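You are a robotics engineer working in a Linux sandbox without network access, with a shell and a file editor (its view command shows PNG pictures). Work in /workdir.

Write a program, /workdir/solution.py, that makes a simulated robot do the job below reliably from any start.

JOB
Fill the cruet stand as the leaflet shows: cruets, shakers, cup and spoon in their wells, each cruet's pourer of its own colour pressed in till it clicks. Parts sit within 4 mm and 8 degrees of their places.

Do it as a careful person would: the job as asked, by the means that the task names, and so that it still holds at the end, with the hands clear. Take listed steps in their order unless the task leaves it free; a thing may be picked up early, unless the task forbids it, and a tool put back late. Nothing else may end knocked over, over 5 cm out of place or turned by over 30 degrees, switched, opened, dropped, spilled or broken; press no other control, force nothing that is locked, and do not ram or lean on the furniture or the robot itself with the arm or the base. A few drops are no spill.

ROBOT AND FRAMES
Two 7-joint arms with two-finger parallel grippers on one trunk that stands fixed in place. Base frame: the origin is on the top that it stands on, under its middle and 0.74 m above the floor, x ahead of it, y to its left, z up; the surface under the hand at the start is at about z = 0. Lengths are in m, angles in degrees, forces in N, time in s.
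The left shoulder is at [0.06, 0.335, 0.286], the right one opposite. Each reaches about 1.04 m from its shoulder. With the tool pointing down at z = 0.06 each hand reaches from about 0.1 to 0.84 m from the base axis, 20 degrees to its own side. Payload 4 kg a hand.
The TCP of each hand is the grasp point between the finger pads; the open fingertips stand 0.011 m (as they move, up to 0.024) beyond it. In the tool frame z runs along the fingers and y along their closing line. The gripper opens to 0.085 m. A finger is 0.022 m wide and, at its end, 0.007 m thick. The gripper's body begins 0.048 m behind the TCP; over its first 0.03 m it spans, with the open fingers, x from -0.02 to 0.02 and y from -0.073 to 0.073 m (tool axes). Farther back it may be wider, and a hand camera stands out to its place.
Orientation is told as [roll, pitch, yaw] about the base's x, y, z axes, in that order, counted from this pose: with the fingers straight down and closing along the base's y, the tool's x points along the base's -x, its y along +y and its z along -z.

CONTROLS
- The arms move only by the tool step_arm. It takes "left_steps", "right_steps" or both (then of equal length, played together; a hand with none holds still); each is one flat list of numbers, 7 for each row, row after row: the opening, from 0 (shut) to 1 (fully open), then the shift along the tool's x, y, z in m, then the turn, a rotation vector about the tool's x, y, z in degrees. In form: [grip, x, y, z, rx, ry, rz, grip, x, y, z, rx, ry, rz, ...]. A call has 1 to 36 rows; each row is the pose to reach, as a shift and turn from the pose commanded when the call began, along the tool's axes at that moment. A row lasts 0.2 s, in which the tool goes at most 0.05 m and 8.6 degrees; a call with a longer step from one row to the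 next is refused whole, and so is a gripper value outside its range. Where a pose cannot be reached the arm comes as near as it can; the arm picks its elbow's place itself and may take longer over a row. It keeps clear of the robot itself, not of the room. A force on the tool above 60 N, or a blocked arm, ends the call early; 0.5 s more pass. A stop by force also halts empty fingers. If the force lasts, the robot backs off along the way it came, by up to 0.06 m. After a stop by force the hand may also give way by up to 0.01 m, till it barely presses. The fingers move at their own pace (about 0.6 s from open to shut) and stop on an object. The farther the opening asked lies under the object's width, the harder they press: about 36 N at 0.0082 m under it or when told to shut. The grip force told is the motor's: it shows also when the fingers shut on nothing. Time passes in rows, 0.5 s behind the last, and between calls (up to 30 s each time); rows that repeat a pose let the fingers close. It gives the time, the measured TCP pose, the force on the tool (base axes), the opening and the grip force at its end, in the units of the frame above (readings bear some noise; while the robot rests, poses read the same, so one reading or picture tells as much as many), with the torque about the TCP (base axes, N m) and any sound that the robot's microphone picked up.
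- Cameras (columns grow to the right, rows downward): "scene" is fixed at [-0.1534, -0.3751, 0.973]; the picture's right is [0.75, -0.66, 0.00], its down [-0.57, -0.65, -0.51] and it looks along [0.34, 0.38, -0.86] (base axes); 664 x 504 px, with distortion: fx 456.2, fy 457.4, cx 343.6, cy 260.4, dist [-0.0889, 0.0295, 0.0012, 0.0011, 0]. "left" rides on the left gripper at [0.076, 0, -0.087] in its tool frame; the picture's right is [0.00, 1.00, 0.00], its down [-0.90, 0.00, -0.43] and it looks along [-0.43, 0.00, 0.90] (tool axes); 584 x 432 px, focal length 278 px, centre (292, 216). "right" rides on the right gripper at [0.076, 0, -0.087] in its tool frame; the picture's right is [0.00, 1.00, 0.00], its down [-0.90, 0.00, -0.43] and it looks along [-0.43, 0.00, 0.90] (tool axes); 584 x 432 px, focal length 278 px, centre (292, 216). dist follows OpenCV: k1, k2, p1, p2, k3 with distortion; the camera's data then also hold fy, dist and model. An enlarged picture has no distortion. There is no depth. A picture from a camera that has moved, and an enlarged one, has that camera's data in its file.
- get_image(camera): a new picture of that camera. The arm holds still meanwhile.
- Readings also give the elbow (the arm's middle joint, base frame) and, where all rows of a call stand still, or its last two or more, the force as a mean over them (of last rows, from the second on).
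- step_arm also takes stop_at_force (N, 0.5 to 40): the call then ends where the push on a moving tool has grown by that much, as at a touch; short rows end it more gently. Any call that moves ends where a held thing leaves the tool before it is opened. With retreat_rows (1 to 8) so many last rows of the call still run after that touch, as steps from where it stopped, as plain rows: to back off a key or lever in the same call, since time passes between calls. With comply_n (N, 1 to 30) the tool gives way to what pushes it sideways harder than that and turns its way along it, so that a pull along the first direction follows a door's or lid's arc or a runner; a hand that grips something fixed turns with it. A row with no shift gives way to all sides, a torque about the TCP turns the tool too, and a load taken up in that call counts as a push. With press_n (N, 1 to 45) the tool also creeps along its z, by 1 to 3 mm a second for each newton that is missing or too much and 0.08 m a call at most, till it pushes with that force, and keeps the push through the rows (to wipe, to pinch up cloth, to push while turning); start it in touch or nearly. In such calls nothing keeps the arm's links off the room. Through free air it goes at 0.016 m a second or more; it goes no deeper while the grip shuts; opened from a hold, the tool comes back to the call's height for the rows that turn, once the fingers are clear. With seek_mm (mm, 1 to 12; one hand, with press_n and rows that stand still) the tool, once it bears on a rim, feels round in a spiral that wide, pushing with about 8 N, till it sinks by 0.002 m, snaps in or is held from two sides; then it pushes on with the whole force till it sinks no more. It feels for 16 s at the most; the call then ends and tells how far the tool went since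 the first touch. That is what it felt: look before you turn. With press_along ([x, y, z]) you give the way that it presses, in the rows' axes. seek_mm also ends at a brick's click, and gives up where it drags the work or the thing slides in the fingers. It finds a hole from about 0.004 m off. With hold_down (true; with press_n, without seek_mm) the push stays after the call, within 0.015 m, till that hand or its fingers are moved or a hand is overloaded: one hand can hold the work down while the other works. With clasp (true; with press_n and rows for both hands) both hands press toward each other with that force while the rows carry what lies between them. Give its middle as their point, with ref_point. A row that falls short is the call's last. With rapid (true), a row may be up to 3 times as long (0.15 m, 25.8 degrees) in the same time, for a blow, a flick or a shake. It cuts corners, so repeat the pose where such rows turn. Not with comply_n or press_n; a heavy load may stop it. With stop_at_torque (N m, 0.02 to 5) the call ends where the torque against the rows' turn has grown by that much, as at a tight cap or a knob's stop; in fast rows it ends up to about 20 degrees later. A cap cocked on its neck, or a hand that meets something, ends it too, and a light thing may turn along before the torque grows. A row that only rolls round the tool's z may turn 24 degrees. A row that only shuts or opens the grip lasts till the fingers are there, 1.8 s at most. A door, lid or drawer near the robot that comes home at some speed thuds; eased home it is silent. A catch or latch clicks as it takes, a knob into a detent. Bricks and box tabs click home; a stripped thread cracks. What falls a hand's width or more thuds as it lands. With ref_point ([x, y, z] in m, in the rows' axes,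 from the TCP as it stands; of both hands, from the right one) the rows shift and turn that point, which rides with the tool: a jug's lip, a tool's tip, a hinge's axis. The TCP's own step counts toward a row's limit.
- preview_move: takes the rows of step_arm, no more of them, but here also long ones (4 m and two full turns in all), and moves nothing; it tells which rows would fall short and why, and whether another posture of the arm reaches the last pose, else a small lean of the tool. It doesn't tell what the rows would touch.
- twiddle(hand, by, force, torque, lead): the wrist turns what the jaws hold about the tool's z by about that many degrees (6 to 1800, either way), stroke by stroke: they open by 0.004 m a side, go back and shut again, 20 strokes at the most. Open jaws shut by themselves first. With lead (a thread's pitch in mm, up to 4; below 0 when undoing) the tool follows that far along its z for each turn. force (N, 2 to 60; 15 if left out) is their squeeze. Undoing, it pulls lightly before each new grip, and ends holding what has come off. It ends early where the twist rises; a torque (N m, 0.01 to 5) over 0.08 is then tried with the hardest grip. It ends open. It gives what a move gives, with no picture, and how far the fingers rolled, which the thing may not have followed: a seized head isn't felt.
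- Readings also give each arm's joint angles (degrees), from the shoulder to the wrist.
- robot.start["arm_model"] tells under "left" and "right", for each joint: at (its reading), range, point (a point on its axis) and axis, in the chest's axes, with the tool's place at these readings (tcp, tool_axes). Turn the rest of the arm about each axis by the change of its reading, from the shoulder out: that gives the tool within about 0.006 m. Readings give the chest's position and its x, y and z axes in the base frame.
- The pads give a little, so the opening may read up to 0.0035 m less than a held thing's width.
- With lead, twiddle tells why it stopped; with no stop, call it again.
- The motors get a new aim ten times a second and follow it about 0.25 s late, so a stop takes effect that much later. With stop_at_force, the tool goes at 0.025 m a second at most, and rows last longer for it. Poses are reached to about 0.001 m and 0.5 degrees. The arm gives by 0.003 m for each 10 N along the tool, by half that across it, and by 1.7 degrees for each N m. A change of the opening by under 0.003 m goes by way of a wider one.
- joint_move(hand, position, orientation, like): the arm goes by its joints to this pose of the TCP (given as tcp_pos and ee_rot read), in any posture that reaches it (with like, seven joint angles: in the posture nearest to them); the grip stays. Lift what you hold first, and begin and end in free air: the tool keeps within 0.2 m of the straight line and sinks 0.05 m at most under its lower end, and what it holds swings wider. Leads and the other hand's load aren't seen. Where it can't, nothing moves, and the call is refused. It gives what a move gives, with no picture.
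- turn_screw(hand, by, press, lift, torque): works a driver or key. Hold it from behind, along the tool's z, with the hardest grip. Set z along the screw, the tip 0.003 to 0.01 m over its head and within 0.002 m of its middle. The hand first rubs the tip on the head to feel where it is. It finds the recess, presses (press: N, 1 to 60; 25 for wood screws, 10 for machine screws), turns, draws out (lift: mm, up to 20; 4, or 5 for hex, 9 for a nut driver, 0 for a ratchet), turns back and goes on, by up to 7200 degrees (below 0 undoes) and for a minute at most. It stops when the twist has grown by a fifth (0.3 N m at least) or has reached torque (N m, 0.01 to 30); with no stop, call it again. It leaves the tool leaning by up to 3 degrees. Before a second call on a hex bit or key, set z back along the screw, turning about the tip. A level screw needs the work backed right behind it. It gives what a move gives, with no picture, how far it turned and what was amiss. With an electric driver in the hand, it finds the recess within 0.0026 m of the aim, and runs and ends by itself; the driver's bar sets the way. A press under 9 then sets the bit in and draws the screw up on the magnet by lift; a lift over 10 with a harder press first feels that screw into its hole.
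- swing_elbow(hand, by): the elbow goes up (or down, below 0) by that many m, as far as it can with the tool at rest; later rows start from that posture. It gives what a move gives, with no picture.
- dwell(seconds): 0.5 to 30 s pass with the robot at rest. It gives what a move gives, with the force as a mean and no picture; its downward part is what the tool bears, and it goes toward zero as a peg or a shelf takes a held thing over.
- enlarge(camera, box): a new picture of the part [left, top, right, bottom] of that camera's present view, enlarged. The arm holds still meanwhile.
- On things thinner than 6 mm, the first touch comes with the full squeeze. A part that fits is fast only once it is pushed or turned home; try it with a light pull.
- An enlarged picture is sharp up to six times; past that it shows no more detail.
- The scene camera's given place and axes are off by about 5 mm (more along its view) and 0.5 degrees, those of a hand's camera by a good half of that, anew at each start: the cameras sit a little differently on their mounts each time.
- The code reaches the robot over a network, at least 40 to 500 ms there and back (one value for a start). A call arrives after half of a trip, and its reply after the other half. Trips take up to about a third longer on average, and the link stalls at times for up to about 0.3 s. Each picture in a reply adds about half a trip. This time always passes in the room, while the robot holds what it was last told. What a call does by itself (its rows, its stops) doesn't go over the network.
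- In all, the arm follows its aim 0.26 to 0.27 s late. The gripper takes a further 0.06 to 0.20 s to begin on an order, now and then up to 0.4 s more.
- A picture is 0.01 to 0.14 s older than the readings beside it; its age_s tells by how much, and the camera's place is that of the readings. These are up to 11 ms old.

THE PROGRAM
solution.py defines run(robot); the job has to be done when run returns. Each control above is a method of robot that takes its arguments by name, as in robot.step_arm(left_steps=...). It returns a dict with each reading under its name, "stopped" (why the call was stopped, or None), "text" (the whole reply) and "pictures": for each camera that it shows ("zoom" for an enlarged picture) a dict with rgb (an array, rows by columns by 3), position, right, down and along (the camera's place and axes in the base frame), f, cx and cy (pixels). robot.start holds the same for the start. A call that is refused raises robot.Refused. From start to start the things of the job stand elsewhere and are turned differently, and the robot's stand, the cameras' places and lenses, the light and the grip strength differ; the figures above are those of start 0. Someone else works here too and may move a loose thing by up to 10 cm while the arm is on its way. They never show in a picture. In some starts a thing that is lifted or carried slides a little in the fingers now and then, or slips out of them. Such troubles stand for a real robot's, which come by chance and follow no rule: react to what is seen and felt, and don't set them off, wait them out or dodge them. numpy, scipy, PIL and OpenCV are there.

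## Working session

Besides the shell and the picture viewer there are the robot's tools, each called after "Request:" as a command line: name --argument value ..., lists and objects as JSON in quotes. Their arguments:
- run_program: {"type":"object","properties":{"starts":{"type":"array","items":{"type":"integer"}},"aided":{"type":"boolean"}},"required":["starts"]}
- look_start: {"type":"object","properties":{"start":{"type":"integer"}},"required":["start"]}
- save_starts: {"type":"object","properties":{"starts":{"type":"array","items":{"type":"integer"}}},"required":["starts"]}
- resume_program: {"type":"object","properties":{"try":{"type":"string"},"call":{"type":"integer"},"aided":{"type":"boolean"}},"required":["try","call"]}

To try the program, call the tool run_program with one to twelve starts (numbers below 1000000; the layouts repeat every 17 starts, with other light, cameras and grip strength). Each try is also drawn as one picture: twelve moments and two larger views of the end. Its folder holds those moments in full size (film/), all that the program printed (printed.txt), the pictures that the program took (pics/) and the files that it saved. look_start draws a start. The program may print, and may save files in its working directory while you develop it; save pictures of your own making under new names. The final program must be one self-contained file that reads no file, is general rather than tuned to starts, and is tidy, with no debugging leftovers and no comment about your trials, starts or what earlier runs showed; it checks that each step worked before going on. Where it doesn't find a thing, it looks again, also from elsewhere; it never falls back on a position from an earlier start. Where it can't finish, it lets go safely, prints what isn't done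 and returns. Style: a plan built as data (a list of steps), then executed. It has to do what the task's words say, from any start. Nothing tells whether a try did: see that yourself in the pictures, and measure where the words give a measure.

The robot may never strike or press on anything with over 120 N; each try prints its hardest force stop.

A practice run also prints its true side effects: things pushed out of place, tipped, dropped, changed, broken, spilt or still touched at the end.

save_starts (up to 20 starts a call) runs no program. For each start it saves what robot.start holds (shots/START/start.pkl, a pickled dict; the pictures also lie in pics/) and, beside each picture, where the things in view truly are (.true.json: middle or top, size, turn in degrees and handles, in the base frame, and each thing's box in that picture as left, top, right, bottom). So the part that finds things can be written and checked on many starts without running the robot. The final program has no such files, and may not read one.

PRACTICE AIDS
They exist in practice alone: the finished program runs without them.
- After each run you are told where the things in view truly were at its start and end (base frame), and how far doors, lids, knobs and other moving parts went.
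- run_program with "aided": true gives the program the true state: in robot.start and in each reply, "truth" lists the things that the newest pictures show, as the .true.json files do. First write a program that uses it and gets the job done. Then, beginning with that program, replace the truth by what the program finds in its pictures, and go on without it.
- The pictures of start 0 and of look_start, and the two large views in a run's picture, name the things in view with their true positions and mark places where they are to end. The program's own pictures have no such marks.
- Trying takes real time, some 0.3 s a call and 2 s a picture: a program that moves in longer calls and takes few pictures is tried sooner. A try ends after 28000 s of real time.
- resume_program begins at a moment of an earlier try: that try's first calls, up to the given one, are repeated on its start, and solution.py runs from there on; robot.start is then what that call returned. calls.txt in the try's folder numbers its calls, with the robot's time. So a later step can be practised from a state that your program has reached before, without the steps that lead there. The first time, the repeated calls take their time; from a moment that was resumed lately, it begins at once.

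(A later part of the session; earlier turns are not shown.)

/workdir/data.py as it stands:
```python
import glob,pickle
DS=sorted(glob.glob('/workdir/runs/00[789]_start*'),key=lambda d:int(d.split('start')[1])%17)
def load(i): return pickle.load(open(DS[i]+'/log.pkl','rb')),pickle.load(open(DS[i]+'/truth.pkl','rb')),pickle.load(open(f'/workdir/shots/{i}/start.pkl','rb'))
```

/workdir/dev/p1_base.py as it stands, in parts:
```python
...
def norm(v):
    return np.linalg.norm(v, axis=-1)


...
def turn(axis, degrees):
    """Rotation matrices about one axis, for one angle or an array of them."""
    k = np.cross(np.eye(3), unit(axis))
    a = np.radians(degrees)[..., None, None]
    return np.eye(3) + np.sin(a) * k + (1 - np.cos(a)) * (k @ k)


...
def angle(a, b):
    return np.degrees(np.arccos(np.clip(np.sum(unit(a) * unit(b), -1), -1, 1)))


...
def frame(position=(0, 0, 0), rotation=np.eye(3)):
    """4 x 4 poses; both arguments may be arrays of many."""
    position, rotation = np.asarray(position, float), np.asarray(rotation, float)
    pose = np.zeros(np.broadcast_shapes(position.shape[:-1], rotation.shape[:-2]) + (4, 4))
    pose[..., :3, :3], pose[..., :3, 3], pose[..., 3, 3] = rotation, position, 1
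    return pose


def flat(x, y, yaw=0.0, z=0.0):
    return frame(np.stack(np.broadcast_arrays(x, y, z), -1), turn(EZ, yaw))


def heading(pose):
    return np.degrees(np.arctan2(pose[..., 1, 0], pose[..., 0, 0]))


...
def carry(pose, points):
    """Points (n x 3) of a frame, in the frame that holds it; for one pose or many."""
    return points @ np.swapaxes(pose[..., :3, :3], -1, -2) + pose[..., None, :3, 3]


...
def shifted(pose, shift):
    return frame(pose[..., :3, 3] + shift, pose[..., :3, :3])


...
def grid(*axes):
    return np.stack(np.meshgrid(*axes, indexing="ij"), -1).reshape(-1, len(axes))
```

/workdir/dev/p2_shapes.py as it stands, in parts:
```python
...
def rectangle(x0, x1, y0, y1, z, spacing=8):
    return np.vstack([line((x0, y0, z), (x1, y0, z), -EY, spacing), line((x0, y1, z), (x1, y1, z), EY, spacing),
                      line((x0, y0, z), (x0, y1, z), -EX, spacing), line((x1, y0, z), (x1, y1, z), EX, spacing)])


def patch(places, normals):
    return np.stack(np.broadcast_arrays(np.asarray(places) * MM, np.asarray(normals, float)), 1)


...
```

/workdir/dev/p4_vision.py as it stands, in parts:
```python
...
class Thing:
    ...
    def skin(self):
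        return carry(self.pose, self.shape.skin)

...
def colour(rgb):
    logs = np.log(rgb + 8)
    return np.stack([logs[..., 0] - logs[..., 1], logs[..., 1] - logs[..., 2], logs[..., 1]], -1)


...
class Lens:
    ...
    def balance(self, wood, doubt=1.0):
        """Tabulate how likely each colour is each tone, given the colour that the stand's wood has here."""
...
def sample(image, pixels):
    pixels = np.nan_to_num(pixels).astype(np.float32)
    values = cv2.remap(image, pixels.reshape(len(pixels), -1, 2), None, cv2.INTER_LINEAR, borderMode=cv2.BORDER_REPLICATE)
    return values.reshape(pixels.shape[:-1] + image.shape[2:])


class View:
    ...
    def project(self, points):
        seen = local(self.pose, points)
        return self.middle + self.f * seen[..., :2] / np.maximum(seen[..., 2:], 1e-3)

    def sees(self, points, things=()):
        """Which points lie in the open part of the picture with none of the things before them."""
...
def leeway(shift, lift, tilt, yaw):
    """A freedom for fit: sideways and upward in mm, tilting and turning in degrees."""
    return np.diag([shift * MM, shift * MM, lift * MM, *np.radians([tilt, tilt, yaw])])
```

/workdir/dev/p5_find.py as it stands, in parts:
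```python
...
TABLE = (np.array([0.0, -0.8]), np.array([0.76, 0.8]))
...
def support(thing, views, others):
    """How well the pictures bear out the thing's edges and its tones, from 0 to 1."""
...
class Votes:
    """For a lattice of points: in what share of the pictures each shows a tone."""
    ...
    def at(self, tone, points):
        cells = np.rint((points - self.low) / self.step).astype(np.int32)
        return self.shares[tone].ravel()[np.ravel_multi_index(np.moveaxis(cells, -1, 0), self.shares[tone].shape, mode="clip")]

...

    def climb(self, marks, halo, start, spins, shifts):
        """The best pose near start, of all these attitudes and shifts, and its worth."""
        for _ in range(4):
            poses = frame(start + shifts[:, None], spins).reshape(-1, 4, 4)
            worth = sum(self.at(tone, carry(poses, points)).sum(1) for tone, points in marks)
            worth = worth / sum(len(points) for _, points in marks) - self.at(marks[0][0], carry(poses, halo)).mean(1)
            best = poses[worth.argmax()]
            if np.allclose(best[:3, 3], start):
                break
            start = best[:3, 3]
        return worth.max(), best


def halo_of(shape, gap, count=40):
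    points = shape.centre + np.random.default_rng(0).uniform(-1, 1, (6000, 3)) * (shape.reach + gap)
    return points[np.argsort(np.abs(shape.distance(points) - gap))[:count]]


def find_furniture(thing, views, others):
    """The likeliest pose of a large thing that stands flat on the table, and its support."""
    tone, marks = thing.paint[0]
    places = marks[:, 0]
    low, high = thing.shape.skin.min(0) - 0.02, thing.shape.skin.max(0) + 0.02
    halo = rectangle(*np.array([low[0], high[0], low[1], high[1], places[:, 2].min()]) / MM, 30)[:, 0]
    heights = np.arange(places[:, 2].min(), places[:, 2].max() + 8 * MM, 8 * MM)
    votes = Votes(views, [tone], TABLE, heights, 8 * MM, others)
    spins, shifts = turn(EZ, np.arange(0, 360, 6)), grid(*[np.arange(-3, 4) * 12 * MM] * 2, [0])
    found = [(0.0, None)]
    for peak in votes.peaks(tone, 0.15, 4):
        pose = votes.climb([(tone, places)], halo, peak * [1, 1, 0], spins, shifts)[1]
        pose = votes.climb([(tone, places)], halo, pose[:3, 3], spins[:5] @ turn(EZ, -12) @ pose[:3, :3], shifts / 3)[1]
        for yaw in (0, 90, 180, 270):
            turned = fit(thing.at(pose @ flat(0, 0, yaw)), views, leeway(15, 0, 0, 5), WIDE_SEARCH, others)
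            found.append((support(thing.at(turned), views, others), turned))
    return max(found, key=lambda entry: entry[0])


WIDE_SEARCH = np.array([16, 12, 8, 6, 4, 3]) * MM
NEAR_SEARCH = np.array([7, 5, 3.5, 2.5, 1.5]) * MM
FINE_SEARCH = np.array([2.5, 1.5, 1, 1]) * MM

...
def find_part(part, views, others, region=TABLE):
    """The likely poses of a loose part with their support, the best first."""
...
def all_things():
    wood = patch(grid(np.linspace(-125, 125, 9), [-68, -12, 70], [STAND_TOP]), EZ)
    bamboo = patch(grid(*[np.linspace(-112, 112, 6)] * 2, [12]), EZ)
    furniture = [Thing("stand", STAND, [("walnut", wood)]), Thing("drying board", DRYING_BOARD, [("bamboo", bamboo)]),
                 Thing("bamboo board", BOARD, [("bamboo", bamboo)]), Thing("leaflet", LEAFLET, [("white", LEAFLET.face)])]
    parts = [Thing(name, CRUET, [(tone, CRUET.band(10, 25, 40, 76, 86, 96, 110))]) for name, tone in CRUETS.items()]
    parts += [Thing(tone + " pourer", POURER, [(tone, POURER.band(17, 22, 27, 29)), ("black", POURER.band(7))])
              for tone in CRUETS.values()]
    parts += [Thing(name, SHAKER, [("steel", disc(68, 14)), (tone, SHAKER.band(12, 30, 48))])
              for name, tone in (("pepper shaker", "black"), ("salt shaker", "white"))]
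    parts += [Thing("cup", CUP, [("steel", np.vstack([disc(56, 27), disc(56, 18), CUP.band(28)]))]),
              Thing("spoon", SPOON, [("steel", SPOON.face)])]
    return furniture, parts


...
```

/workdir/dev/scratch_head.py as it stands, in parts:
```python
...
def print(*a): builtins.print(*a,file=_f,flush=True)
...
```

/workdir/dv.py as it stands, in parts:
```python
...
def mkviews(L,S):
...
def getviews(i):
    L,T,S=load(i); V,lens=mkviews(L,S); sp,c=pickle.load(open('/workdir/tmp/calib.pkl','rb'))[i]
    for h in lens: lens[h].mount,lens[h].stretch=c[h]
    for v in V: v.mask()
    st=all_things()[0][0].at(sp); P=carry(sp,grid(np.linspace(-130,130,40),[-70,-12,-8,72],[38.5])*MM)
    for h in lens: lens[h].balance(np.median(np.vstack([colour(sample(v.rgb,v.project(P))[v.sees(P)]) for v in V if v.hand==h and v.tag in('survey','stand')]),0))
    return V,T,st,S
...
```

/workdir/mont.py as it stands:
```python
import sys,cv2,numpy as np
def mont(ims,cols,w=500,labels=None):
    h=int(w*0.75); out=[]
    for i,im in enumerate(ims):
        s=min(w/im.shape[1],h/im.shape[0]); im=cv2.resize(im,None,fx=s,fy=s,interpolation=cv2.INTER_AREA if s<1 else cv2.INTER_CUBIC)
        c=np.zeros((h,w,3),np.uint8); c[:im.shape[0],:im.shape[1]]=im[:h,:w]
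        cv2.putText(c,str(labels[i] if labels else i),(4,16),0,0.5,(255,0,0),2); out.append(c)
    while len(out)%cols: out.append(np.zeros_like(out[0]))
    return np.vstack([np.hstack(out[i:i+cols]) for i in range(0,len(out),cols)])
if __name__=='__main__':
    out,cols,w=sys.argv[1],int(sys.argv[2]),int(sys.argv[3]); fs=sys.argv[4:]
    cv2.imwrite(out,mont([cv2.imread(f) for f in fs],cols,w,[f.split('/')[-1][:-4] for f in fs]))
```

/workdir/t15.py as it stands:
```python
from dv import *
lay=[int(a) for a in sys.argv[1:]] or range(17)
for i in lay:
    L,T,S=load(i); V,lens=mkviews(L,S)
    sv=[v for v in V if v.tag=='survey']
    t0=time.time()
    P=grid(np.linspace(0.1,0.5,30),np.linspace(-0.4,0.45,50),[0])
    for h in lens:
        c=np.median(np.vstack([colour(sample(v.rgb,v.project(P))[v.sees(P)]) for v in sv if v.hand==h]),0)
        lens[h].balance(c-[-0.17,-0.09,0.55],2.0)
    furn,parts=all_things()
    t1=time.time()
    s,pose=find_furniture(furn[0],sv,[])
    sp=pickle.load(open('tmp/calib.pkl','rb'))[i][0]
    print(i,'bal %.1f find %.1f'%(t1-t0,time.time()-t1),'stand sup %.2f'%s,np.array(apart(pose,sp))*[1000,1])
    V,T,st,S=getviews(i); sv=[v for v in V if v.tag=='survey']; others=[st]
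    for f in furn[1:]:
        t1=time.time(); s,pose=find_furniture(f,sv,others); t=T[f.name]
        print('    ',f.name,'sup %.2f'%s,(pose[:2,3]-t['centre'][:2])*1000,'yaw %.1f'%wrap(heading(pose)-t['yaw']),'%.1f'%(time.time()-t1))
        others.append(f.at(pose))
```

View /workdir/tmp/a.png

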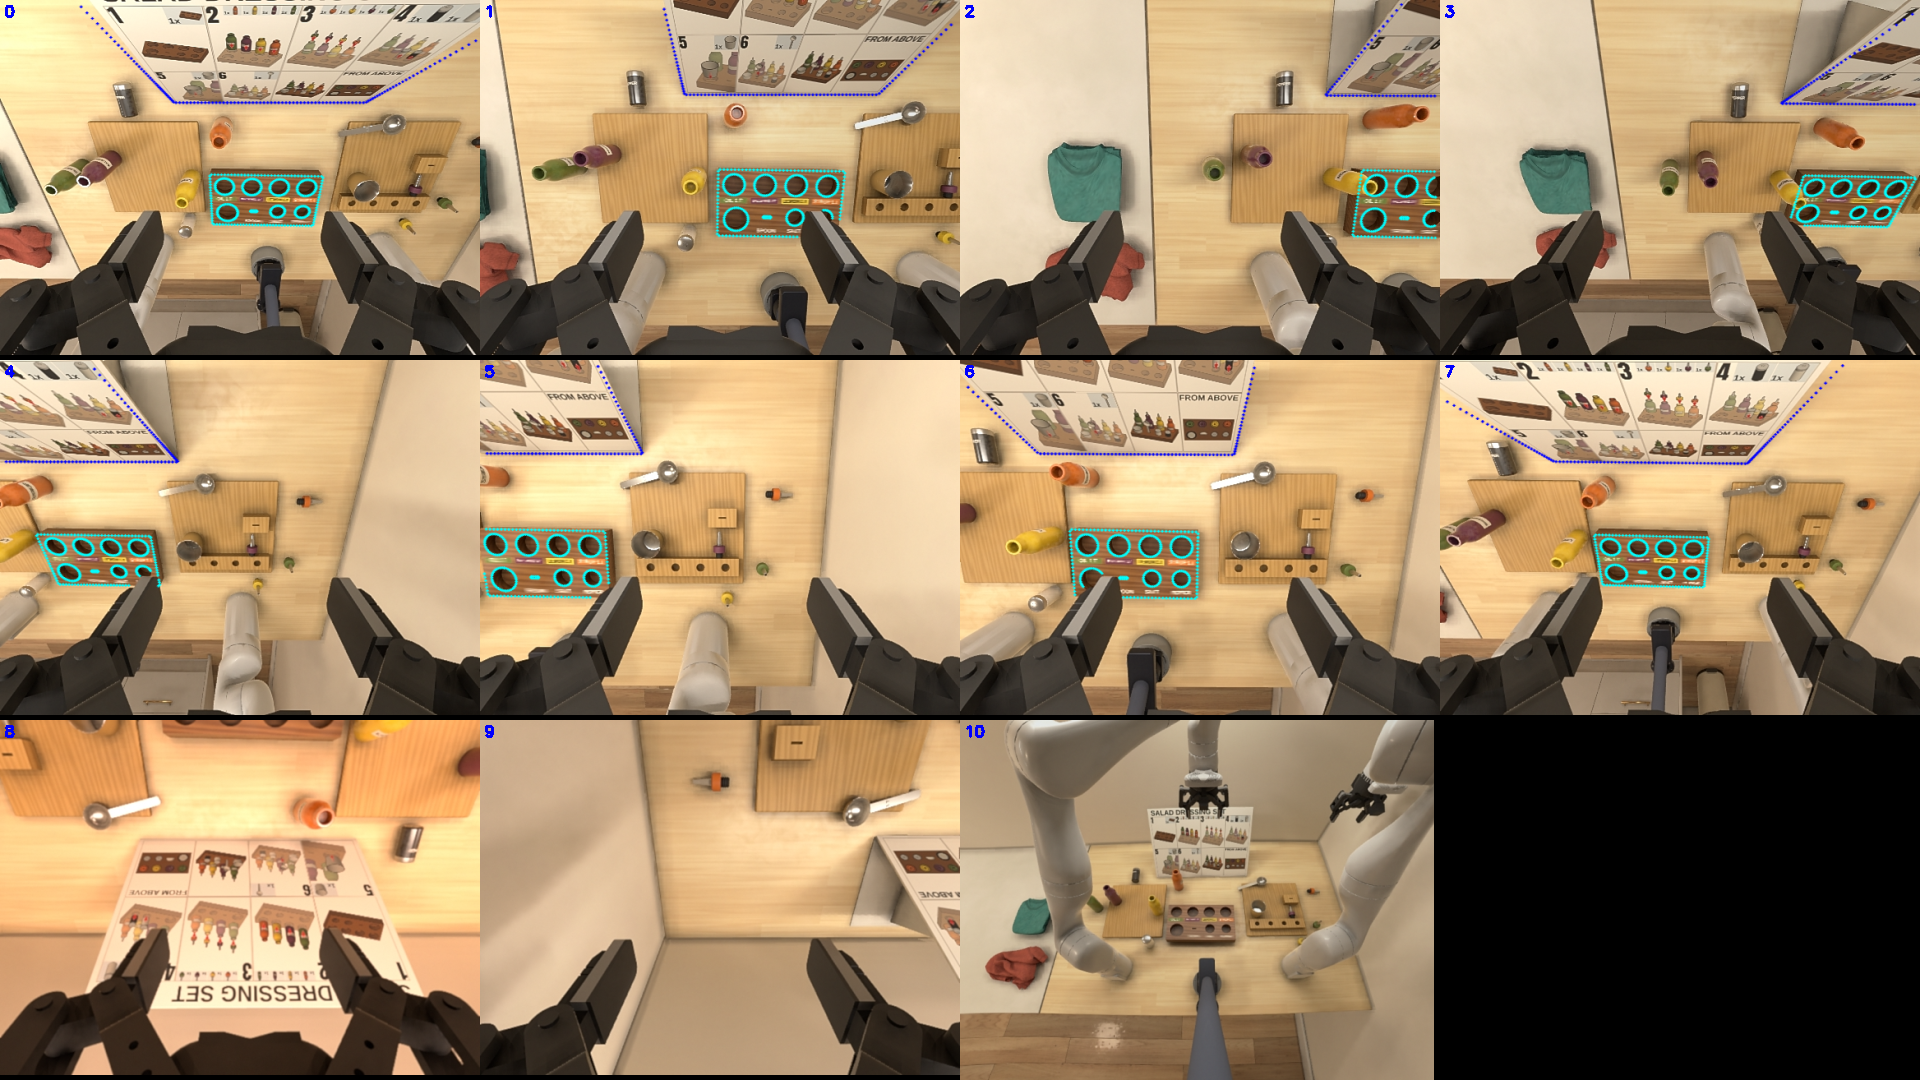

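```bash
cd /workdir && python - <<'EOF'
import re
s=open('dev/p5_find.py').read()
a=s.index("    def climb(self"); b=s.index("def halo_of")
s=s[:a]+'''    def best(self, marks, halo, places, spins):
        """Of all these places and attitudes: the one that puts the marks on their tones and the halo off the first."""
        poses = frame(places[:, None], spins).reshape(-1, 4, 4).astype(np.float32)
        worth = sum(self.at(tone, carry(poses, points.astype(np.float32))).sum(1) for tone, points in marks)
        worth /= sum(len(points) for _, points in marks)
        worth -= self.at(marks[0][0], carry(poses, halo.astype(np.float32))).mean(1)
        return worth.max(), poses[worth.argmax()].astype(float)

    def climb(self, marks, halo, start, spins, shifts):
        for _ in range(4):
            worth, pose = self.best(marks, halo, start + shifts, spins)
            if norm(pose[:3, 3] - start) < MM:
                break
            start = pose[:3, 3]
        return worth, pose


'''+s[b:]
a=s.index("def find_furniture"); b=s.index("WIDE_SEARCH = ")
s=s[:a]+'''def find_furniture(thing, views, others):
    """The likeliest pose of a large thing that stands flat on the table, and its support."""
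    tone, places = thing.paint[0][0], thing.paint[0][1][:, 0]
    low, high = thing.shape.skin.min(0) / MM - 20, thing.shape.skin.max(0) / MM + 20
    halo = rectangle(low[0], high[0], low[1], high[1], 0, 40)[:, 0]
    votes = Votes(views, [tone, "table"], TABLE, np.arange(0, places[:, 2].max() + 8 * MM, 8 * MM), 8 * MM, others)
    marks = [(tone, places), ("table", halo)]
    faces_robot = thing.shape is LEAFLET
    yaws = np.arange(-120, -59, 10) if faces_robot else np.arange(0, 180, 15)
    anywhere = grid(*[np.arange(a, b, 24 * MM) for a, b in zip(*TABLE)], [0])
    pose = votes.best(marks, halo, anywhere, turn(EZ, yaws))[1]
    pose = votes.climb(marks, halo, pose[:3, 3], turn(EZ, heading(pose) + np.arange(-12, 13, 2)),
                       grid(*[np.arange(-4, 5) * 4 * MM] * 2, [0]))[1]
    found = []
    for yaw, shift in itertools.product([0] if faces_robot else [0, 90, 180, 270], [0 * EX, EX, -EX, EY, -EY]):
        start = thing.at(shifted(pose @ flat(0, 0, yaw), 12 * MM * shift))
        turned = fit(start, views, leeway(15, 0, 0, 5), WIDE_SEARCH, others)
        found.append((support(thing.at(turned), views, others), turned))
    return max(found, key=lambda entry: entry[0])


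'''+s[b:]
open('dev/p5_find.py','w').write(s)
EOF
python t15.py 2>&1 | tail -70
```

```text
0 bal 0.2 find 1.7 stand sup 0.56 [2.65 0.2 ]
     drying board sup 0.47 [1.29 0.51] yaw -0.6 1.6
     bamboo board sup 0.40 [-0.6   0.23] yaw -179.9 0.9
     leaflet sup 0.36 [ 0.69 -0.57] yaw -0.4 0.4
1 bal 0.2 find 1.6 stand sup 0.47 [2.9  0.15]
     drying board sup 0.31 [  5.23 572.32] yaw 88.7 1.8
     bamboo board sup 0.41 [  -6.3  -572.34] yaw 0.8 0.9
     leaflet sup 0.03 [-609.88 -357.81] yaw 13.6 0.3
2 bal 0.2 find 1.7 stand sup 0.62 [1.41 0.13]
     drying board sup 0.48 [0.52 0.38] yaw -0.5 1.8
     bamboo board sup 0.44 [0.   0.05] yaw 179.8 0.8
     leaflet sup 0.37 [-1.38  1.02] yaw -0.0 0.4
3 bal 0.2 find 1.6 stand sup 0.52 [2.2  0.18]
     drying board sup 0.48 [ 1.42 -0.15] yaw -0.3 1.4
     bamboo board sup 0.39 [ 1.78 -0.36] yaw -179.7 0.9
     leaflet sup 0.02 [-616.48 -328.68] yaw 5.8 0.2
4 bal 0.2 find 1.7 stand sup 0.56 [4.5  0.01]
     drying board sup 0.51 [0.84 0.13] yaw -0.3 1.5
     bamboo board sup 0.46 [0.22 1.02] yaw -90.4 0.9
     leaflet sup 0.39 [-0.76  0.13] yaw 0.2 0.4
5 bal 0.2 find 1.7 stand sup 0.12 [77.43 93.34]
     drying board sup 0.26 [ -9.81 567.28] yaw -82.0 1.6
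     bamboo board sup 0.34 [  11.29 -567.44] yaw 172.5 1.2
     leaflet sup 0.02 [-584.99 -352.72] yaw 1.2 0.3
6 bal 0.2 find 1.9 stand sup 0.41 [3.19 0.07]
     drying board sup 0.32 [ -0.88 590.73] yaw -89.9 1.7
     bamboo board sup 0.44 [  -0.3  -588.44] yaw -90.1 1.1
     leaflet sup 0.37 [-1.01  0.22] yaw 0.4 0.4
7 bal 0.2 find 1.3 stand sup 0.03 [338.57  17.43]
     drying board sup 0.28 [ 12.19 607.72] yaw -84.6 1.8
     bamboo board sup 0.47 [ -12.29 -607.21] yaw -95.7 1.0
     leaflet sup 0.02 [-612.43 -315.28] yaw 5.3 0.3
8 bal 0.2 find 1.6 stand sup 0.13 [ 56.11 176.86]
     drying board sup 0.27 [ -5.27 632.87] yaw 96.5 1.9
     bamboo board sup 0.41 [   4.85 -631.87] yaw 173.2 0.8
     leaflet sup 0.01 [-574.5  -348.27] yaw 5.5 0.3
9 bal 0.2 find 1.7 stand sup 0.54 [0.82 0.18]
     drying board sup 0.29 [ -0.07 591.22] yaw -89.9 1.7
     bamboo board sup 0.40 [   0.84 -588.62] yaw 179.9 1.0
     leaflet sup 0.36 [-1.14 -0.37] yaw 0.1 0.4
10 bal 0.2 find 1.8 stand sup 0.16 [ 62.42 176.6 ]
     drying board sup 0.29 [  0.09 590.83] yaw -90.2 1.6
     bamboo board sup 0.41 [  -0.14 -589.66] yaw 89.7 0.9
     leaflet sup 0.02 [-626.21 -369.96] yaw 8.0 0.3
11 bal 0.2 find 1.6 stand sup 0.60 [1.49 0.13]
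     drying board sup 0.31 [-21.71 593.16] yaw -99.4 1.8
     bamboo board sup 0.47 [  22.14 -594.23] yaw 9.1 0.9
     leaflet sup 0.40 [-0.89  0.79] yaw 0.2 0.4
12 bal 0.2 find 1.5 stand sup 0.05 [198.86  89.74]
     drying board sup 0.30 [ 13.94 611.69] yaw -80.3 1.9
     bamboo board sup 0.46 [ -12.98 -611.31] yaw 169.9 0.9
     leaflet sup 0.38 [ 1.48 -1.16] yaw -0.9 0.4
13 bal 0.2 find 1.7 stand sup 0.59 [3.69 0.12]
     drying board sup 0.51 [0.76 0.32] yaw -0.4 1.5
     bamboo board sup 0.50 [-0.65  0.81] yaw 179.6 1.1
     leaflet sup 0.35 [ 3.02 -0.27] yaw -0.4 0.4
14 bal 0.2 find 1.7 stand sup 0.48 [0.62 0.01]
     drying board sup 0.31 [  0.59 591.  ] yaw -90.2 1.5
     bamboo board sup 0.47 [  -0.69 -589.28] yaw -179.9 1.0
     leaflet sup 0.41 [3.   1.33] yaw -0.3 0.4
15 bal 0.2 find 1.7 stand sup 0.59 [3.49 0.19]
     drying board sup 0.29 [  6.25 610.05] yaw -94.5 1.5
     bamboo board sup 0.36 [  -5.62 -608.81] yaw 4.2 1.0
     leaflet sup 0.36 [-0.68  0.89] yaw -0.3 0.4
16 bal 0.2 find 1.8 stand sup 0.29 [66.08  0.73]
     drying board sup 0.55 [0.68 0.49] yaw -0.1 1.5
     bamboo board sup 0.46 [ 0.2  -1.45] yaw -89.7 1.2
     leaflet sup 0.04 [-591.48 -316.15] yaw 9.4 0.3
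```

```bash
cd /workdir && cat > t17.py <<'EOF'
from dv import *
ims=[];lab=[]
for i in (5,7,9,12,16,1):
    L,T,S=load(i); V,lens=mkviews(L,S)
    sv=[v for v in V if v.tag=='survey']
    P=grid(np.linspace(0.1,0.5,30),np.linspace(-0.4,0.45,50),[0])
    for h in lens:
        c=np.median(np.vstack([colour(sample(v.rgb,v.project(P))[v.sees(P)]) for v in sv if v.hand==h]),0)
        lens[h].balance(c-[-0.17,-0.09,0.55],2.0)
    vo=Votes(sv,['walnut','table','white','bamboo'],TABLE,np.arange(0,48,8)*MM,8*MM)
    for t,z in (('walnut',5),('table',0),('white',2),('bamboo',1)):
        ims.append(cv2.cvtColor((vo.shares[t][::-1,::-1,z]*255).astype(np.uint8),cv2.COLOR_GRAY2BGR)); lab.append(f'{i} {t}')
    V,T,st,S=getviews(i)
    for h in lens:
        vv=[v for v in V if v.hand==h and v.tag=='survey']
        c=np.median(np.vstack([colour(sample(v.rgb,v.project(P))[v.sees(P)]) for v in vv]),0)
        Q=carry(st.pose,grid(np.linspace(-130,130,40),[-70,-12,-8,72],[38.5])*MM)
        w=np.median(np.vstack([colour(sample(v.rgb,v.project(Q))[v.sees(Q)]) for v in vv]),0)
        print(i,h,c-w)
im=mont(ims,4,460,lab)
cv2.imwrite('tmp/a.png',np.vstack([im[k*345:k*345+225] for k in range(6)]))
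EOF
python t17.py
```

```text
5 left [-0.17 -0.11  0.5 ]
5 right [-0.16 -0.08  0.44]
7 left [-0.17 -0.09  0.49]
7 right [-0.24 -0.07  0.44]
9 left [-0.14 -0.11  0.46]
9 right [-0.14 -0.1   0.42]
12 left [-0.17 -0.09  0.48]
12 right [-0.16 -0.07  0.45]
16 left [-0.16 -0.09  0.4 ]
16 right [-0.14 -0.08  0.42]
1 left [-0.18 -0.11  0.53]
1 right [-0.17 -0.1   0.49]
```

View /workdir/tmp/a.png

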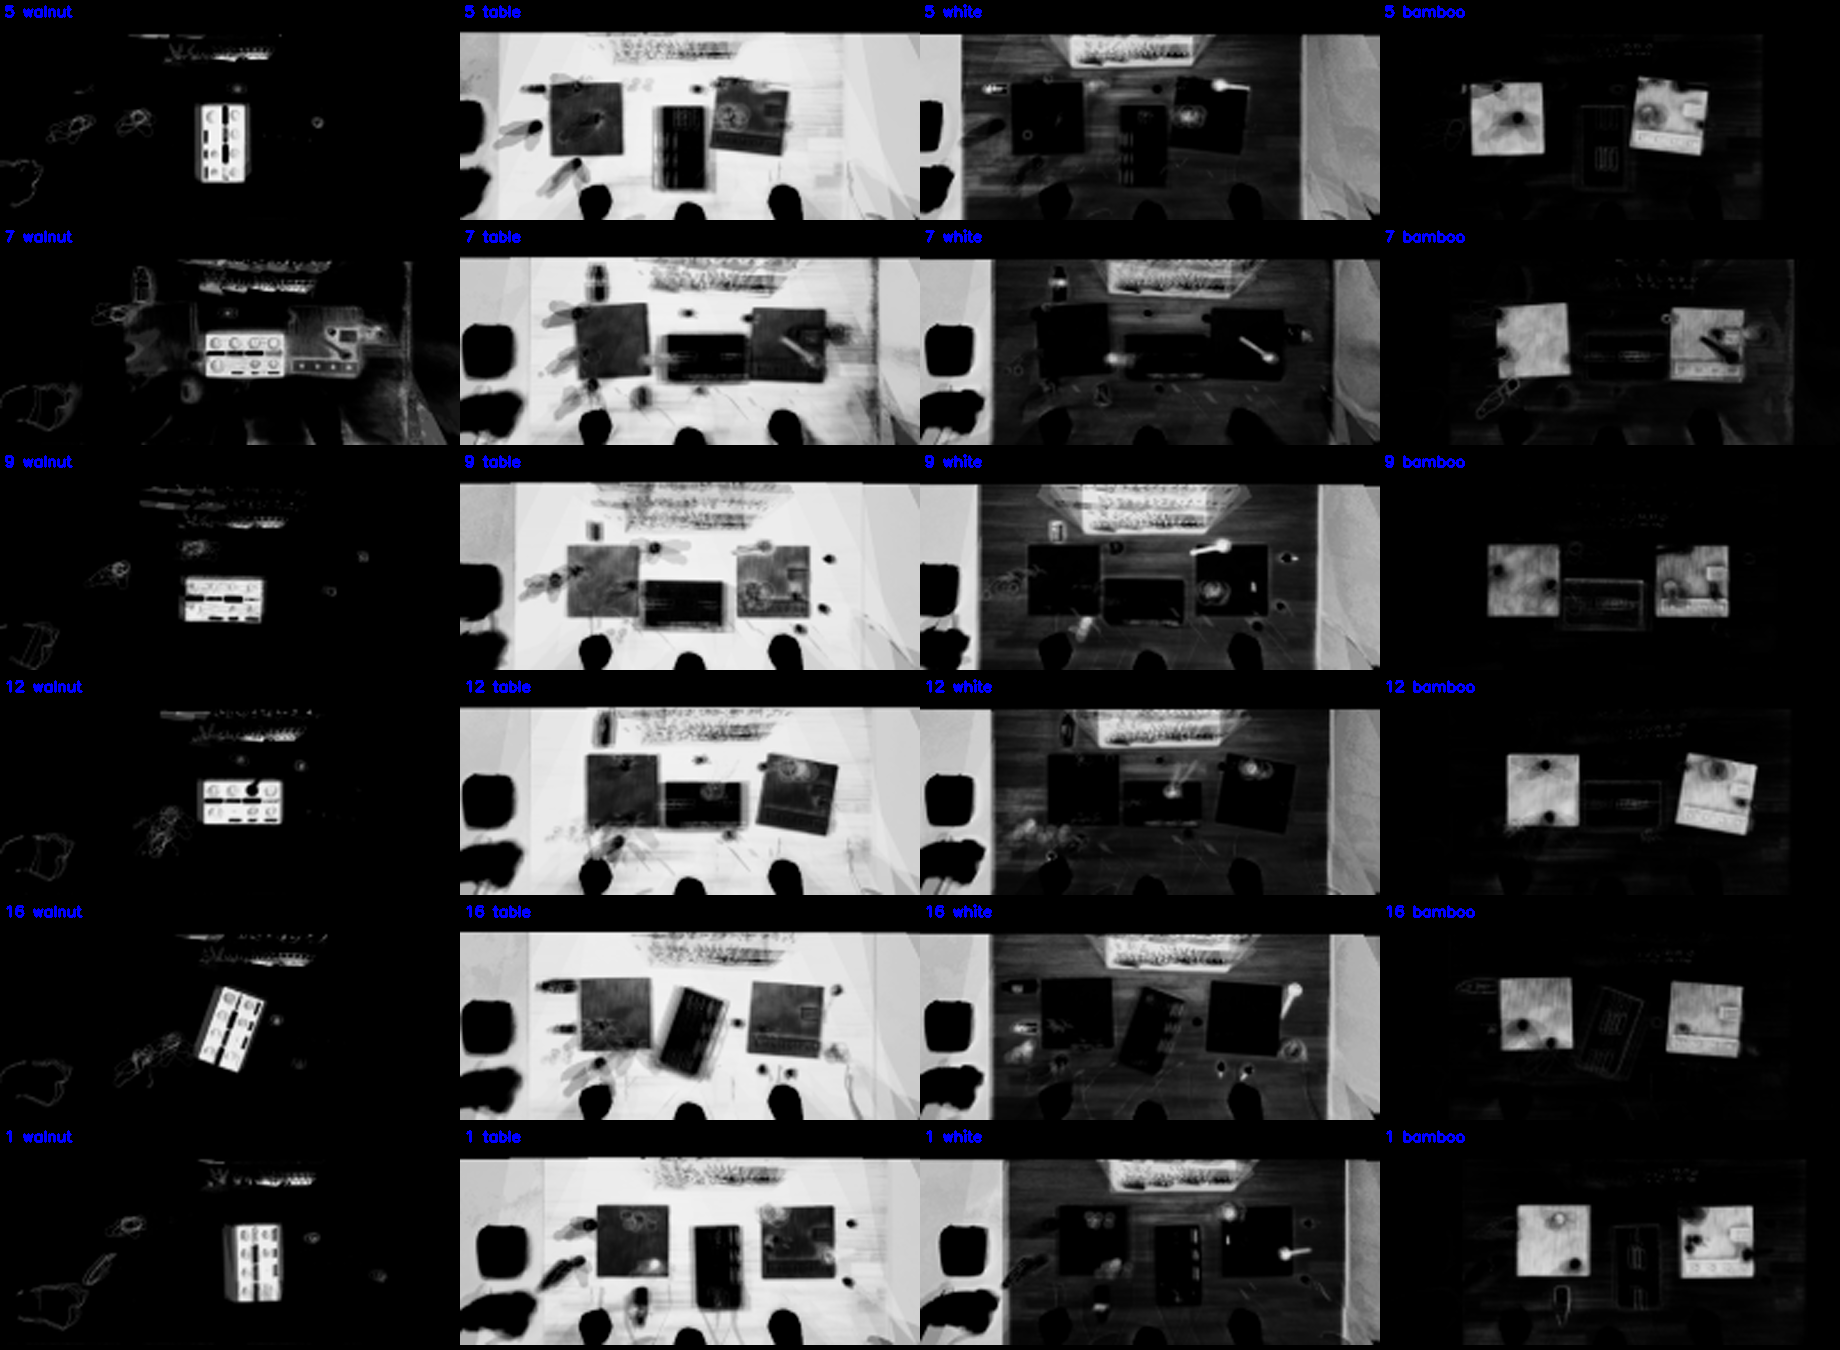

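```bash
cd /workdir && python - <<'EOF'
s=open('dev/p5_find.py').read()
a=s.index("def find_furniture"); b=s.index("WIDE_SEARCH = ")
s=s[:a]+'''def find_furniture(thing, views, others):
    """The likeliest pose of a large thing that stands flat on the table, and its support."""
    tone, places = thing.paint[0][0], thing.paint[0][1][:, 0]
    low, high = places.min(0) / MM - 28, places.max(0) / MM + 28
    halo = rectangle(low[0], high[0], low[1], high[1], low[2] + 28, 30)[:, 0]
    faces_robot = thing.shape is LEAFLET
    if faces_robot:
        halo = halo[halo[:, 1] < places[:, 1].min()]
    votes = Votes(views, [tone], TABLE, np.arange(places[:, 2].min(), places[:, 2].max() + 8 * MM, 8 * MM), 8 * MM, others)
    spots = grid(np.arange(0.13, 0.7, 0.02), np.arange(-0.5, 0.5, 0.02), [0])
    spins = turn(EZ, np.arange(-120, -59, 10) if faces_robot else np.arange(0, 180, 15))
    found = []
    for _ in range(2):
        pose = votes.best([(tone, places)], halo, spots, spins)[1]
        spots = spots[norm(spots - pose[:3, 3]) > 0.2]
        pose = votes.climb([(tone, places)], halo, pose[:3, 3], turn(EZ, heading(pose) + np.arange(-12, 13, 2)),
                           grid(*[np.arange(-4, 5) * 4 * MM] * 2, [0]))[1]
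        for yaw in [0] if faces_robot else [0, 90, 180, 270]:
            turned = fit(thing.at(pose @ flat(0, 0, yaw)), views, leeway(15, 0, 0, 5), WIDE_SEARCH, others)
            found.append((support(thing.at(turned), views, others), turned))
    return max(found, key=lambda entry: entry[0])


'''+s[b:]
s=s.replace("wood = patch(grid(np.linspace(-125, 125, 9), [-68, -12, 70], [STAND_TOP]), EZ)","wood = patch(grid(np.linspace(-122, 122, 9), [-64, -38, -14, 22, 42, 64], [STAND_TOP]), EZ)")
open('dev/p5_find.py','w').write(s)
EOF
sed -i 's/c-\[-0.17,-0.09,0.55\]/c-[-0.17,-0.09,0.46]/' t15.py
python t15.py 2>&1 | awk '{printf "%s%s", $0, (NR%4==0?"\n":" |")}' | sed 's/  */ /g'
```

```text
0 bal 0.3 find 0.8 stand sup 0.54 [2.69 0.21] | drying board sup 0.47 [1.28 0.49] yaw -0.6 0.6 | bamboo board sup 0.40 [-0.67 0.18] yaw 90.1 0.4 | leaflet sup 0.36 [ 0.4 -0.62] yaw -0.3 0.2
1 bal 0.2 find 0.6 stand sup 0.47 [2.89 0.15] | drying board sup 0.43 [0.28 0.23] yaw -0.9 0.6 | bamboo board sup 0.48 [ 0.25 -0.75] yaw -90.3 0.4 | leaflet sup 0.40 [0.96 0.34] yaw 0.4 0.2
2 bal 0.2 find 0.7 stand sup 0.59 [1.41 0.13] | drying board sup 0.48 [0.56 0.37] yaw -0.5 0.6 | bamboo board sup 0.44 [-0.01 0.02] yaw 179.8 0.4 | leaflet sup 0.34 [2.92 0.67] yaw 0.0 0.2
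3 bal 0.2 find 0.7 stand sup 0.51 [2.2 0.17] | drying board sup 0.48 [ 1.46 -0.16] yaw -0.3 0.6 | bamboo board sup 0.39 [ 1.74 -0.38] yaw 90.4 0.5 | leaflet sup 0.41 [ 3.58 -0.17] yaw -0.3 0.2
4 bal 0.2 find 0.7 stand sup 0.54 [4.5 0.02] | drying board sup 0.51 [0.85 0.12] yaw -0.3 0.6 | bamboo board sup 0.46 [0.86 1.02] yaw -0.4 0.4 | leaflet sup 0.39 [-0.77 0.05] yaw 0.1 0.2
5 bal 0.2 find 0.6 stand sup 0.57 [1.09 0.04] | drying board sup 0.38 [0.97 0.19] yaw -0.1 0.7 | bamboo board sup 0.43 [1.11 0.36] yaw 90.1 0.4 | leaflet sup 0.36 [-1.3 -0.1] yaw 0.2 0.2
6 bal 0.2 find 0.6 stand sup 0.39 [5.69 0.18] | drying board sup 0.46 [0.86 0.57] yaw -0.6 0.7 | bamboo board sup 0.48 [-0.82 0.98] yaw -180.0 0.4 | leaflet sup 0.37 [-1.04 0.24] yaw 0.4 0.2
7 bal 0.2 find 0.6 stand sup 0.51 [2.2 0.07] | drying board sup 0.48 [ 0.35 -0.72] yaw -0.2 0.6 | bamboo board sup 0.44 [0.25 0.74] yaw -0.6 0.4 | leaflet sup 0.32 [-1.52 -1.21] yaw 0.6 0.2
8 bal 0.2 find 0.6 stand sup 0.54 [1.35 0.34] | drying board sup 0.43 [0.7 1.26] yaw -0.4 0.6 | bamboo board sup 0.43 [ 1.47 -0.05] yaw -0.5 0.4 | leaflet sup 0.37 [-0.49 0.47] yaw 0.3 0.2
9 bal 0.2 find 0.7 stand sup 0.52 [0.81 0.17] | drying board sup 0.44 [1.29 0.54] yaw -0.5 0.6 | bamboo board sup 0.45 [0.32 1.56] yaw -0.0 0.4 | leaflet sup 0.34 [-1.26 11.65] yaw 0.2 0.2
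10 bal 0.2 find 0.6 stand sup 0.55 [2.27 0.31] | drying board sup 0.45 [0.87 0.36] yaw -0.5 0.7 | bamboo board sup 0.43 [0.17 0.69] yaw 89.8 0.4 | leaflet sup 0.38 [2.81 0.15] yaw -0.3 0.2
11 bal 0.2 find 0.7 stand sup 0.57 [1.49 0.13] | drying board sup 0.52 [1.26 1.05] yaw -0.5 0.7 | bamboo board sup 0.48 [ 0.37 -0.79] yaw 179.7 0.5 | leaflet sup 0.39 [-0.97 0.66] yaw 0.2 0.2
12 bal 0.2 find 0.7 stand sup 0.46 [1.97 0.04] | drying board sup 0.50 [ 0.45 -0. ] yaw -0.3 0.7 | bamboo board sup 0.45 [-0.7 -0.05] yaw -0.9 0.5 | leaflet sup 0.39 [ 0.53 -0.99] yaw -0.6 0.2
13 bal 0.2 find 0.7 stand sup 0.57 [3.7 0.12] | drying board sup 0.51 [0.8 0.3] yaw -0.4 0.7 | bamboo board sup 0.50 [-0.6 0.85] yaw 89.6 0.4 | leaflet sup 0.35 [ 1.71 -1. ] yaw -0.8 0.2
14 bal 0.2 find 0.7 stand sup 0.46 [0.62 0.01] | drying board sup 0.49 [1.09 0.11] yaw -0.5 0.6 | bamboo board sup 0.47 [0.56 0.62] yaw 179.9 0.4 | leaflet sup 0.41 [3. 1.32] yaw -0.3 0.2
15 bal 0.2 find 0.7 stand sup 0.56 [3.48 0.21] | drying board sup 0.41 [ 1.3 -0.21] yaw -0.3 0.6 | bamboo board sup 0.42 [0.07 0.8 ] yaw 179.7 0.4 | leaflet sup 0.36 [-1.4 0.78] yaw 0.0 0.2
16 bal 0.2 find 0.6 stand sup 0.51 [6.22 0.05] | drying board sup 0.55 [0.66 0.42] yaw -0.1 0.7 | bamboo board sup 0.46 [ 0.29 -1.47] yaw -179.7 0.4 | leaflet sup 0.40 [-1. -0.55] yaw 0.3 0.2
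```

```bash
cd /workdir && cat >> dv.py <<'EOF'
def scene(i):
    V,T,st,S=getviews(i); furn,parts=all_things()
    F=[st]+[f.at(flat(*T[f.name]['centre'][:2],T[f.name]['yaw'])) for f in furn[1:]]
    return V,T,F,parts,S
POSES=pickle.load(open('/workdir/tmp/poses.pkl','rb'))
def perr(part,pose,tp):
    a,b=part.at(pose),part.at(tp)
    return norm(a.centre-b.centre)*1e3, angle(pose[:3,2],tp[:3,2]), (angle(pose[:3,1],tp[:3,1]) if part.shape is SPOON else 0)
EOF
cat > t18.py <<'EOF'
from dv import *
lay=[int(a) for a in sys.argv[1:]] or range(17)
for i in lay:
    V,T,F,parts,S=scene(i); sv=[v for v in V if v.tag in('survey',)]
    others=list(F); out=[]; t0=time.time()
    for p in parts:
        f=find_part(p,sv,others)
        s,pose=f[0]; tp=POSES[i][p.name]; e=perr(p,pose,tp)
        rival=max([w for w,q in f if norm(p.at(q).centre-p.at(pose).centre)>0.04] or [0])
        bad=e[0]>3 or e[1]>6 or e[2]>12
        out.append(('%s %.2f/%.2f'%(p.name[:3],s,rival))+(' **%.0fmm %.0f° %.0f° (true tilt %.0f sup %.2f)'%(*e,angle(tp[:3,2],EZ),support(p.at(tp),sv,others)) if bad else ''))
        others.append(p.at(pose))
    print(i,'%.0fs'%(time.time()-t0),' | '.join(out),flush=True)
EOF
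(python t18.py 0 1 2 3 4 5 6 7 > tmp/o1.txt 2>&1 &) ; OMP_NUM_THREADS=1 python t18.py 8 9 10 11 12 13 14 15 16 > tmp/o2.txt 2>&1; sleep 5; cat tmp/o1.txt tmp/o2.txt
```

```text
0 25s oil 0.46/0.05 | bal 0.48/0.05 | lem 0.46/0.05 | syr 0.53/0.09 | gre 0.40/0.13 | pur 0.43/0.12 | yel 0.36/0.15 | ora 0.45/0.13 | pep 0.57/0.27 | sal 0.43/0.25 | cup 0.43/0.16 | spo 0.43/0.16
1 23s oil 0.52/0.06 | bal 0.42/0.11 | lem 0.42/0.10 | syr 0.51/0.05 | gre 0.47/0.11 | pur 0.45/0.11 | yel 0.45/0.12 | ora 0.47/0.09 | pep 0.54/0.33 | sal 0.51/0.14 | cup 0.55/0.12 | spo 0.36/0.17 **13mm 3° 177° (true tilt 75 sup 0.42)
2 28s oil 0.48/0.04 | bal 0.45/0.04 | lem 0.38/0.03 | syr 0.52/0.04 | gre 0.34/0.10 **2mm 7° 0° (true tilt 92 sup 0.38) | pur 0.44/0.10 | yel 0.37/0.10 | ora 0.39/0.10 | pep 0.38/0.23 **2mm 179° 0° (true tilt 91 sup 0.44) | sal 0.44/0.12 | cup 0.47/0.09 | spo 0.18/0.12 **5mm 12° 169° (true tilt 88 sup 0.38)
3 31s oil 0.46/0.04 | bal 0.45/0.05 | lem 0.30/0.05 **13mm 0° 0° (true tilt 0 sup 0.48) | syr 0.57/0.04 | gre 0.44/0.10 | pur 0.44/0.11 | yel 0.41/0.10 | ora 0.51/0.09 | pep 0.49/0.19 | sal 0.26/0.15 **6mm 0° 0° (true tilt 0 sup 0.45) | cup 0.15/0.11 **16mm 106° 0° (true tilt 84 sup 0.29) | spo 0.58/0.22
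4 44s oil 0.39/0.03 | bal 0.36/0.13 | lem 0.39/0.06 **7mm 0° 0° (true tilt 0 sup 0.49) | syr 0.53/0.08 | gre 0.40/0.12 | pur 0.46/0.15 | yel 0.37/0.16 | ora 0.47/0.16 | pep 0.56/0.22 | sal 0.48/0.08 | cup 0.44/0.04 | spo 0.50/0.10 **15mm 1° 179° (true tilt 81 sup 0.47)
5 47s oil 0.54/0.14 | bal 0.46/0.10 | lem 0.48/0.05 | syr 0.55/0.05 | gre 0.43/0.09 | pur 0.39/0.09 | yel 0.46/0.13 | ora 0.47/0.08 | pep 0.25/0.21 **5mm 179° 0° (true tilt 90 sup 0.33) | sal 0.41/0.17 | cup 0.43/0.14 | spo 0.48/0.13 **14mm 0° 180° (true tilt 82 sup 0.48)
6 31s oil 0.35/0.07 **4mm 3° 0° (true tilt 90 sup 0.35) | bal 0.44/0.09 | lem 0.38/0.04 | syr 0.29/0.06 **12mm 0° 0° (true tilt 0 sup 0.50) | gre 0.43/0.10 | pur 0.33/0.09 | yel 0.35/0.12 | ora 0.40/0.11 | pep 0.54/0.16 | sal 0.45/0.18 | cup 0.45/0.13 | spo 0.30/0.20 **10mm 5° 162° (true tilt 76 sup 0.33)
7 29s oil 0.43/0.06 **7mm 0° 0° (true tilt 0 sup 0.53) | bal 0.45/0.11 | lem 0.42/0.09 | syr 0.54/0.13 | gre 0.43/0.13 | pur 0.48/0.13 | yel 0.46/0.16 | ora 0.40/0.08 | pep 0.40/0.17 **2mm 179° 0° (true tilt 91 sup 0.49) | sal 0.45/0.12 | cup 0.29/0.11 **10mm 19° 0° (true tilt 19 sup 0.34) | spo 0.49/0.19 **14mm 1° 179° (true tilt 82 sup 0.49)
8 25s oil 0.49/0.05 | bal 0.41/0.05 | lem 0.45/0.05 | syr 0.54/0.06 | gre 0.44/0.11 | pur 0.47/0.10 | yel 0.38/0.15 | ora 0.43/0.09 | pep 0.52/0.20 | sal 0.45/0.27 | cup 0.43/0.10 | spo 0.48/0.21
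9 25s oil 0.37/0.04 | bal 0.46/0.04 | lem 0.50/0.06 | syr 0.54/0.03 | gre 0.46/0.12 | pur 0.37/0.12 | yel 0.42/0.13 | ora 0.42/0.10 | pep 0.42/0.19 | sal 0.43/0.17 | cup 0.47/0.18 | spo 0.57/0.11
10 27s oil 0.46/0.03 | bal 0.44/0.04 | lem 0.42/0.03 | syr 0.51/0.05 | gre 0.43/0.09 | pur 0.49/0.07 | yel 0.43/0.10 | ora 0.45/0.08 | pep 0.27/0.17 **9mm 24° 0° (true tilt 0 sup 0.47) | sal 0.49/0.16 | cup 0.20/0.13 **9mm 19° 0° (true tilt 19 sup 0.38) | spo 0.56/0.21
11 35s oil 0.50/0.04 | bal 0.45/0.05 | lem 0.32/0.12 **2mm 171° 0° (true tilt 90 sup 0.47) | syr 0.52/0.05 | gre 0.45/0.14 | pur 0.56/0.12 | yel 0.46/0.21 | ora 0.45/0.11 | pep 0.59/0.15 | sal 0.48/0.17 | cup 0.46/0.12 | spo 0.51/0.21 **14mm 1° 179° (true tilt 80 sup 0.50)
12 33s oil 0.47/0.09 | bal 0.40/0.06 | lem 0.44/0.06 **5mm 0° 0° (true tilt 0 sup 0.51) | syr 0.54/0.05 | gre 0.42/0.15 | pur 0.56/0.13 | yel 0.43/0.14 | ora 0.49/0.11 | pep 0.54/0.28 | sal 0.48/0.17 | cup 0.43/0.18 | spo 0.56/0.19
13 45s oil 0.49/0.04 | bal 0.47/0.09 | lem 0.49/0.10 | syr 0.55/0.04 | gre 0.39/0.12 | pur 0.48/0.12 | yel 0.44/0.13 | ora 0.46/0.11 | pep 0.51/0.18 | sal 0.47/0.11 | cup 0.45/0.07 | spo 0.35/0.21
14 40s oil 0.51/0.03 | bal 0.55/0.04 | lem 0.50/0.21 | syr 0.54/0.05 | gre 0.46/0.12 | pur 0.49/0.11 | yel 0.50/0.12 | ora 0.53/0.14 | pep 0.53/0.12 | sal 0.49/0.18 | cup 0.39/0.11 | spo 0.58/0.24 **15mm 1° 179° (true tilt 89 sup 0.57)
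15 31s oil 0.38/0.04 | bal 0.46/0.04 | lem 0.39/0.04 | syr 0.21/0.10 **14mm 0° 0° (true tilt 0 sup 0.52) | gre 0.40/0.11 | pur 0.44/0.12 | yel 0.43/0.13 | ora 0.39/0.12 | pep 0.52/0.18 | sal 0.44/0.14 | cup 0.49/0.15 | spo 0.54/0.20
16 31s oil 0.49/0.08 | bal 0.52/0.05 | lem 0.48/0.16 | syr 0.55/0.05 | gre 0.46/0.12 | pur 0.46/0.13 | yel 0.47/0.12 | ora 0.46/0.08 | pep 0.49/0.17 | sal 0.52/0.11 | cup 0.45/0.11 | spo 0.46/0.21 **15mm 3° 177° (true tilt 81 sup 0.44)
```

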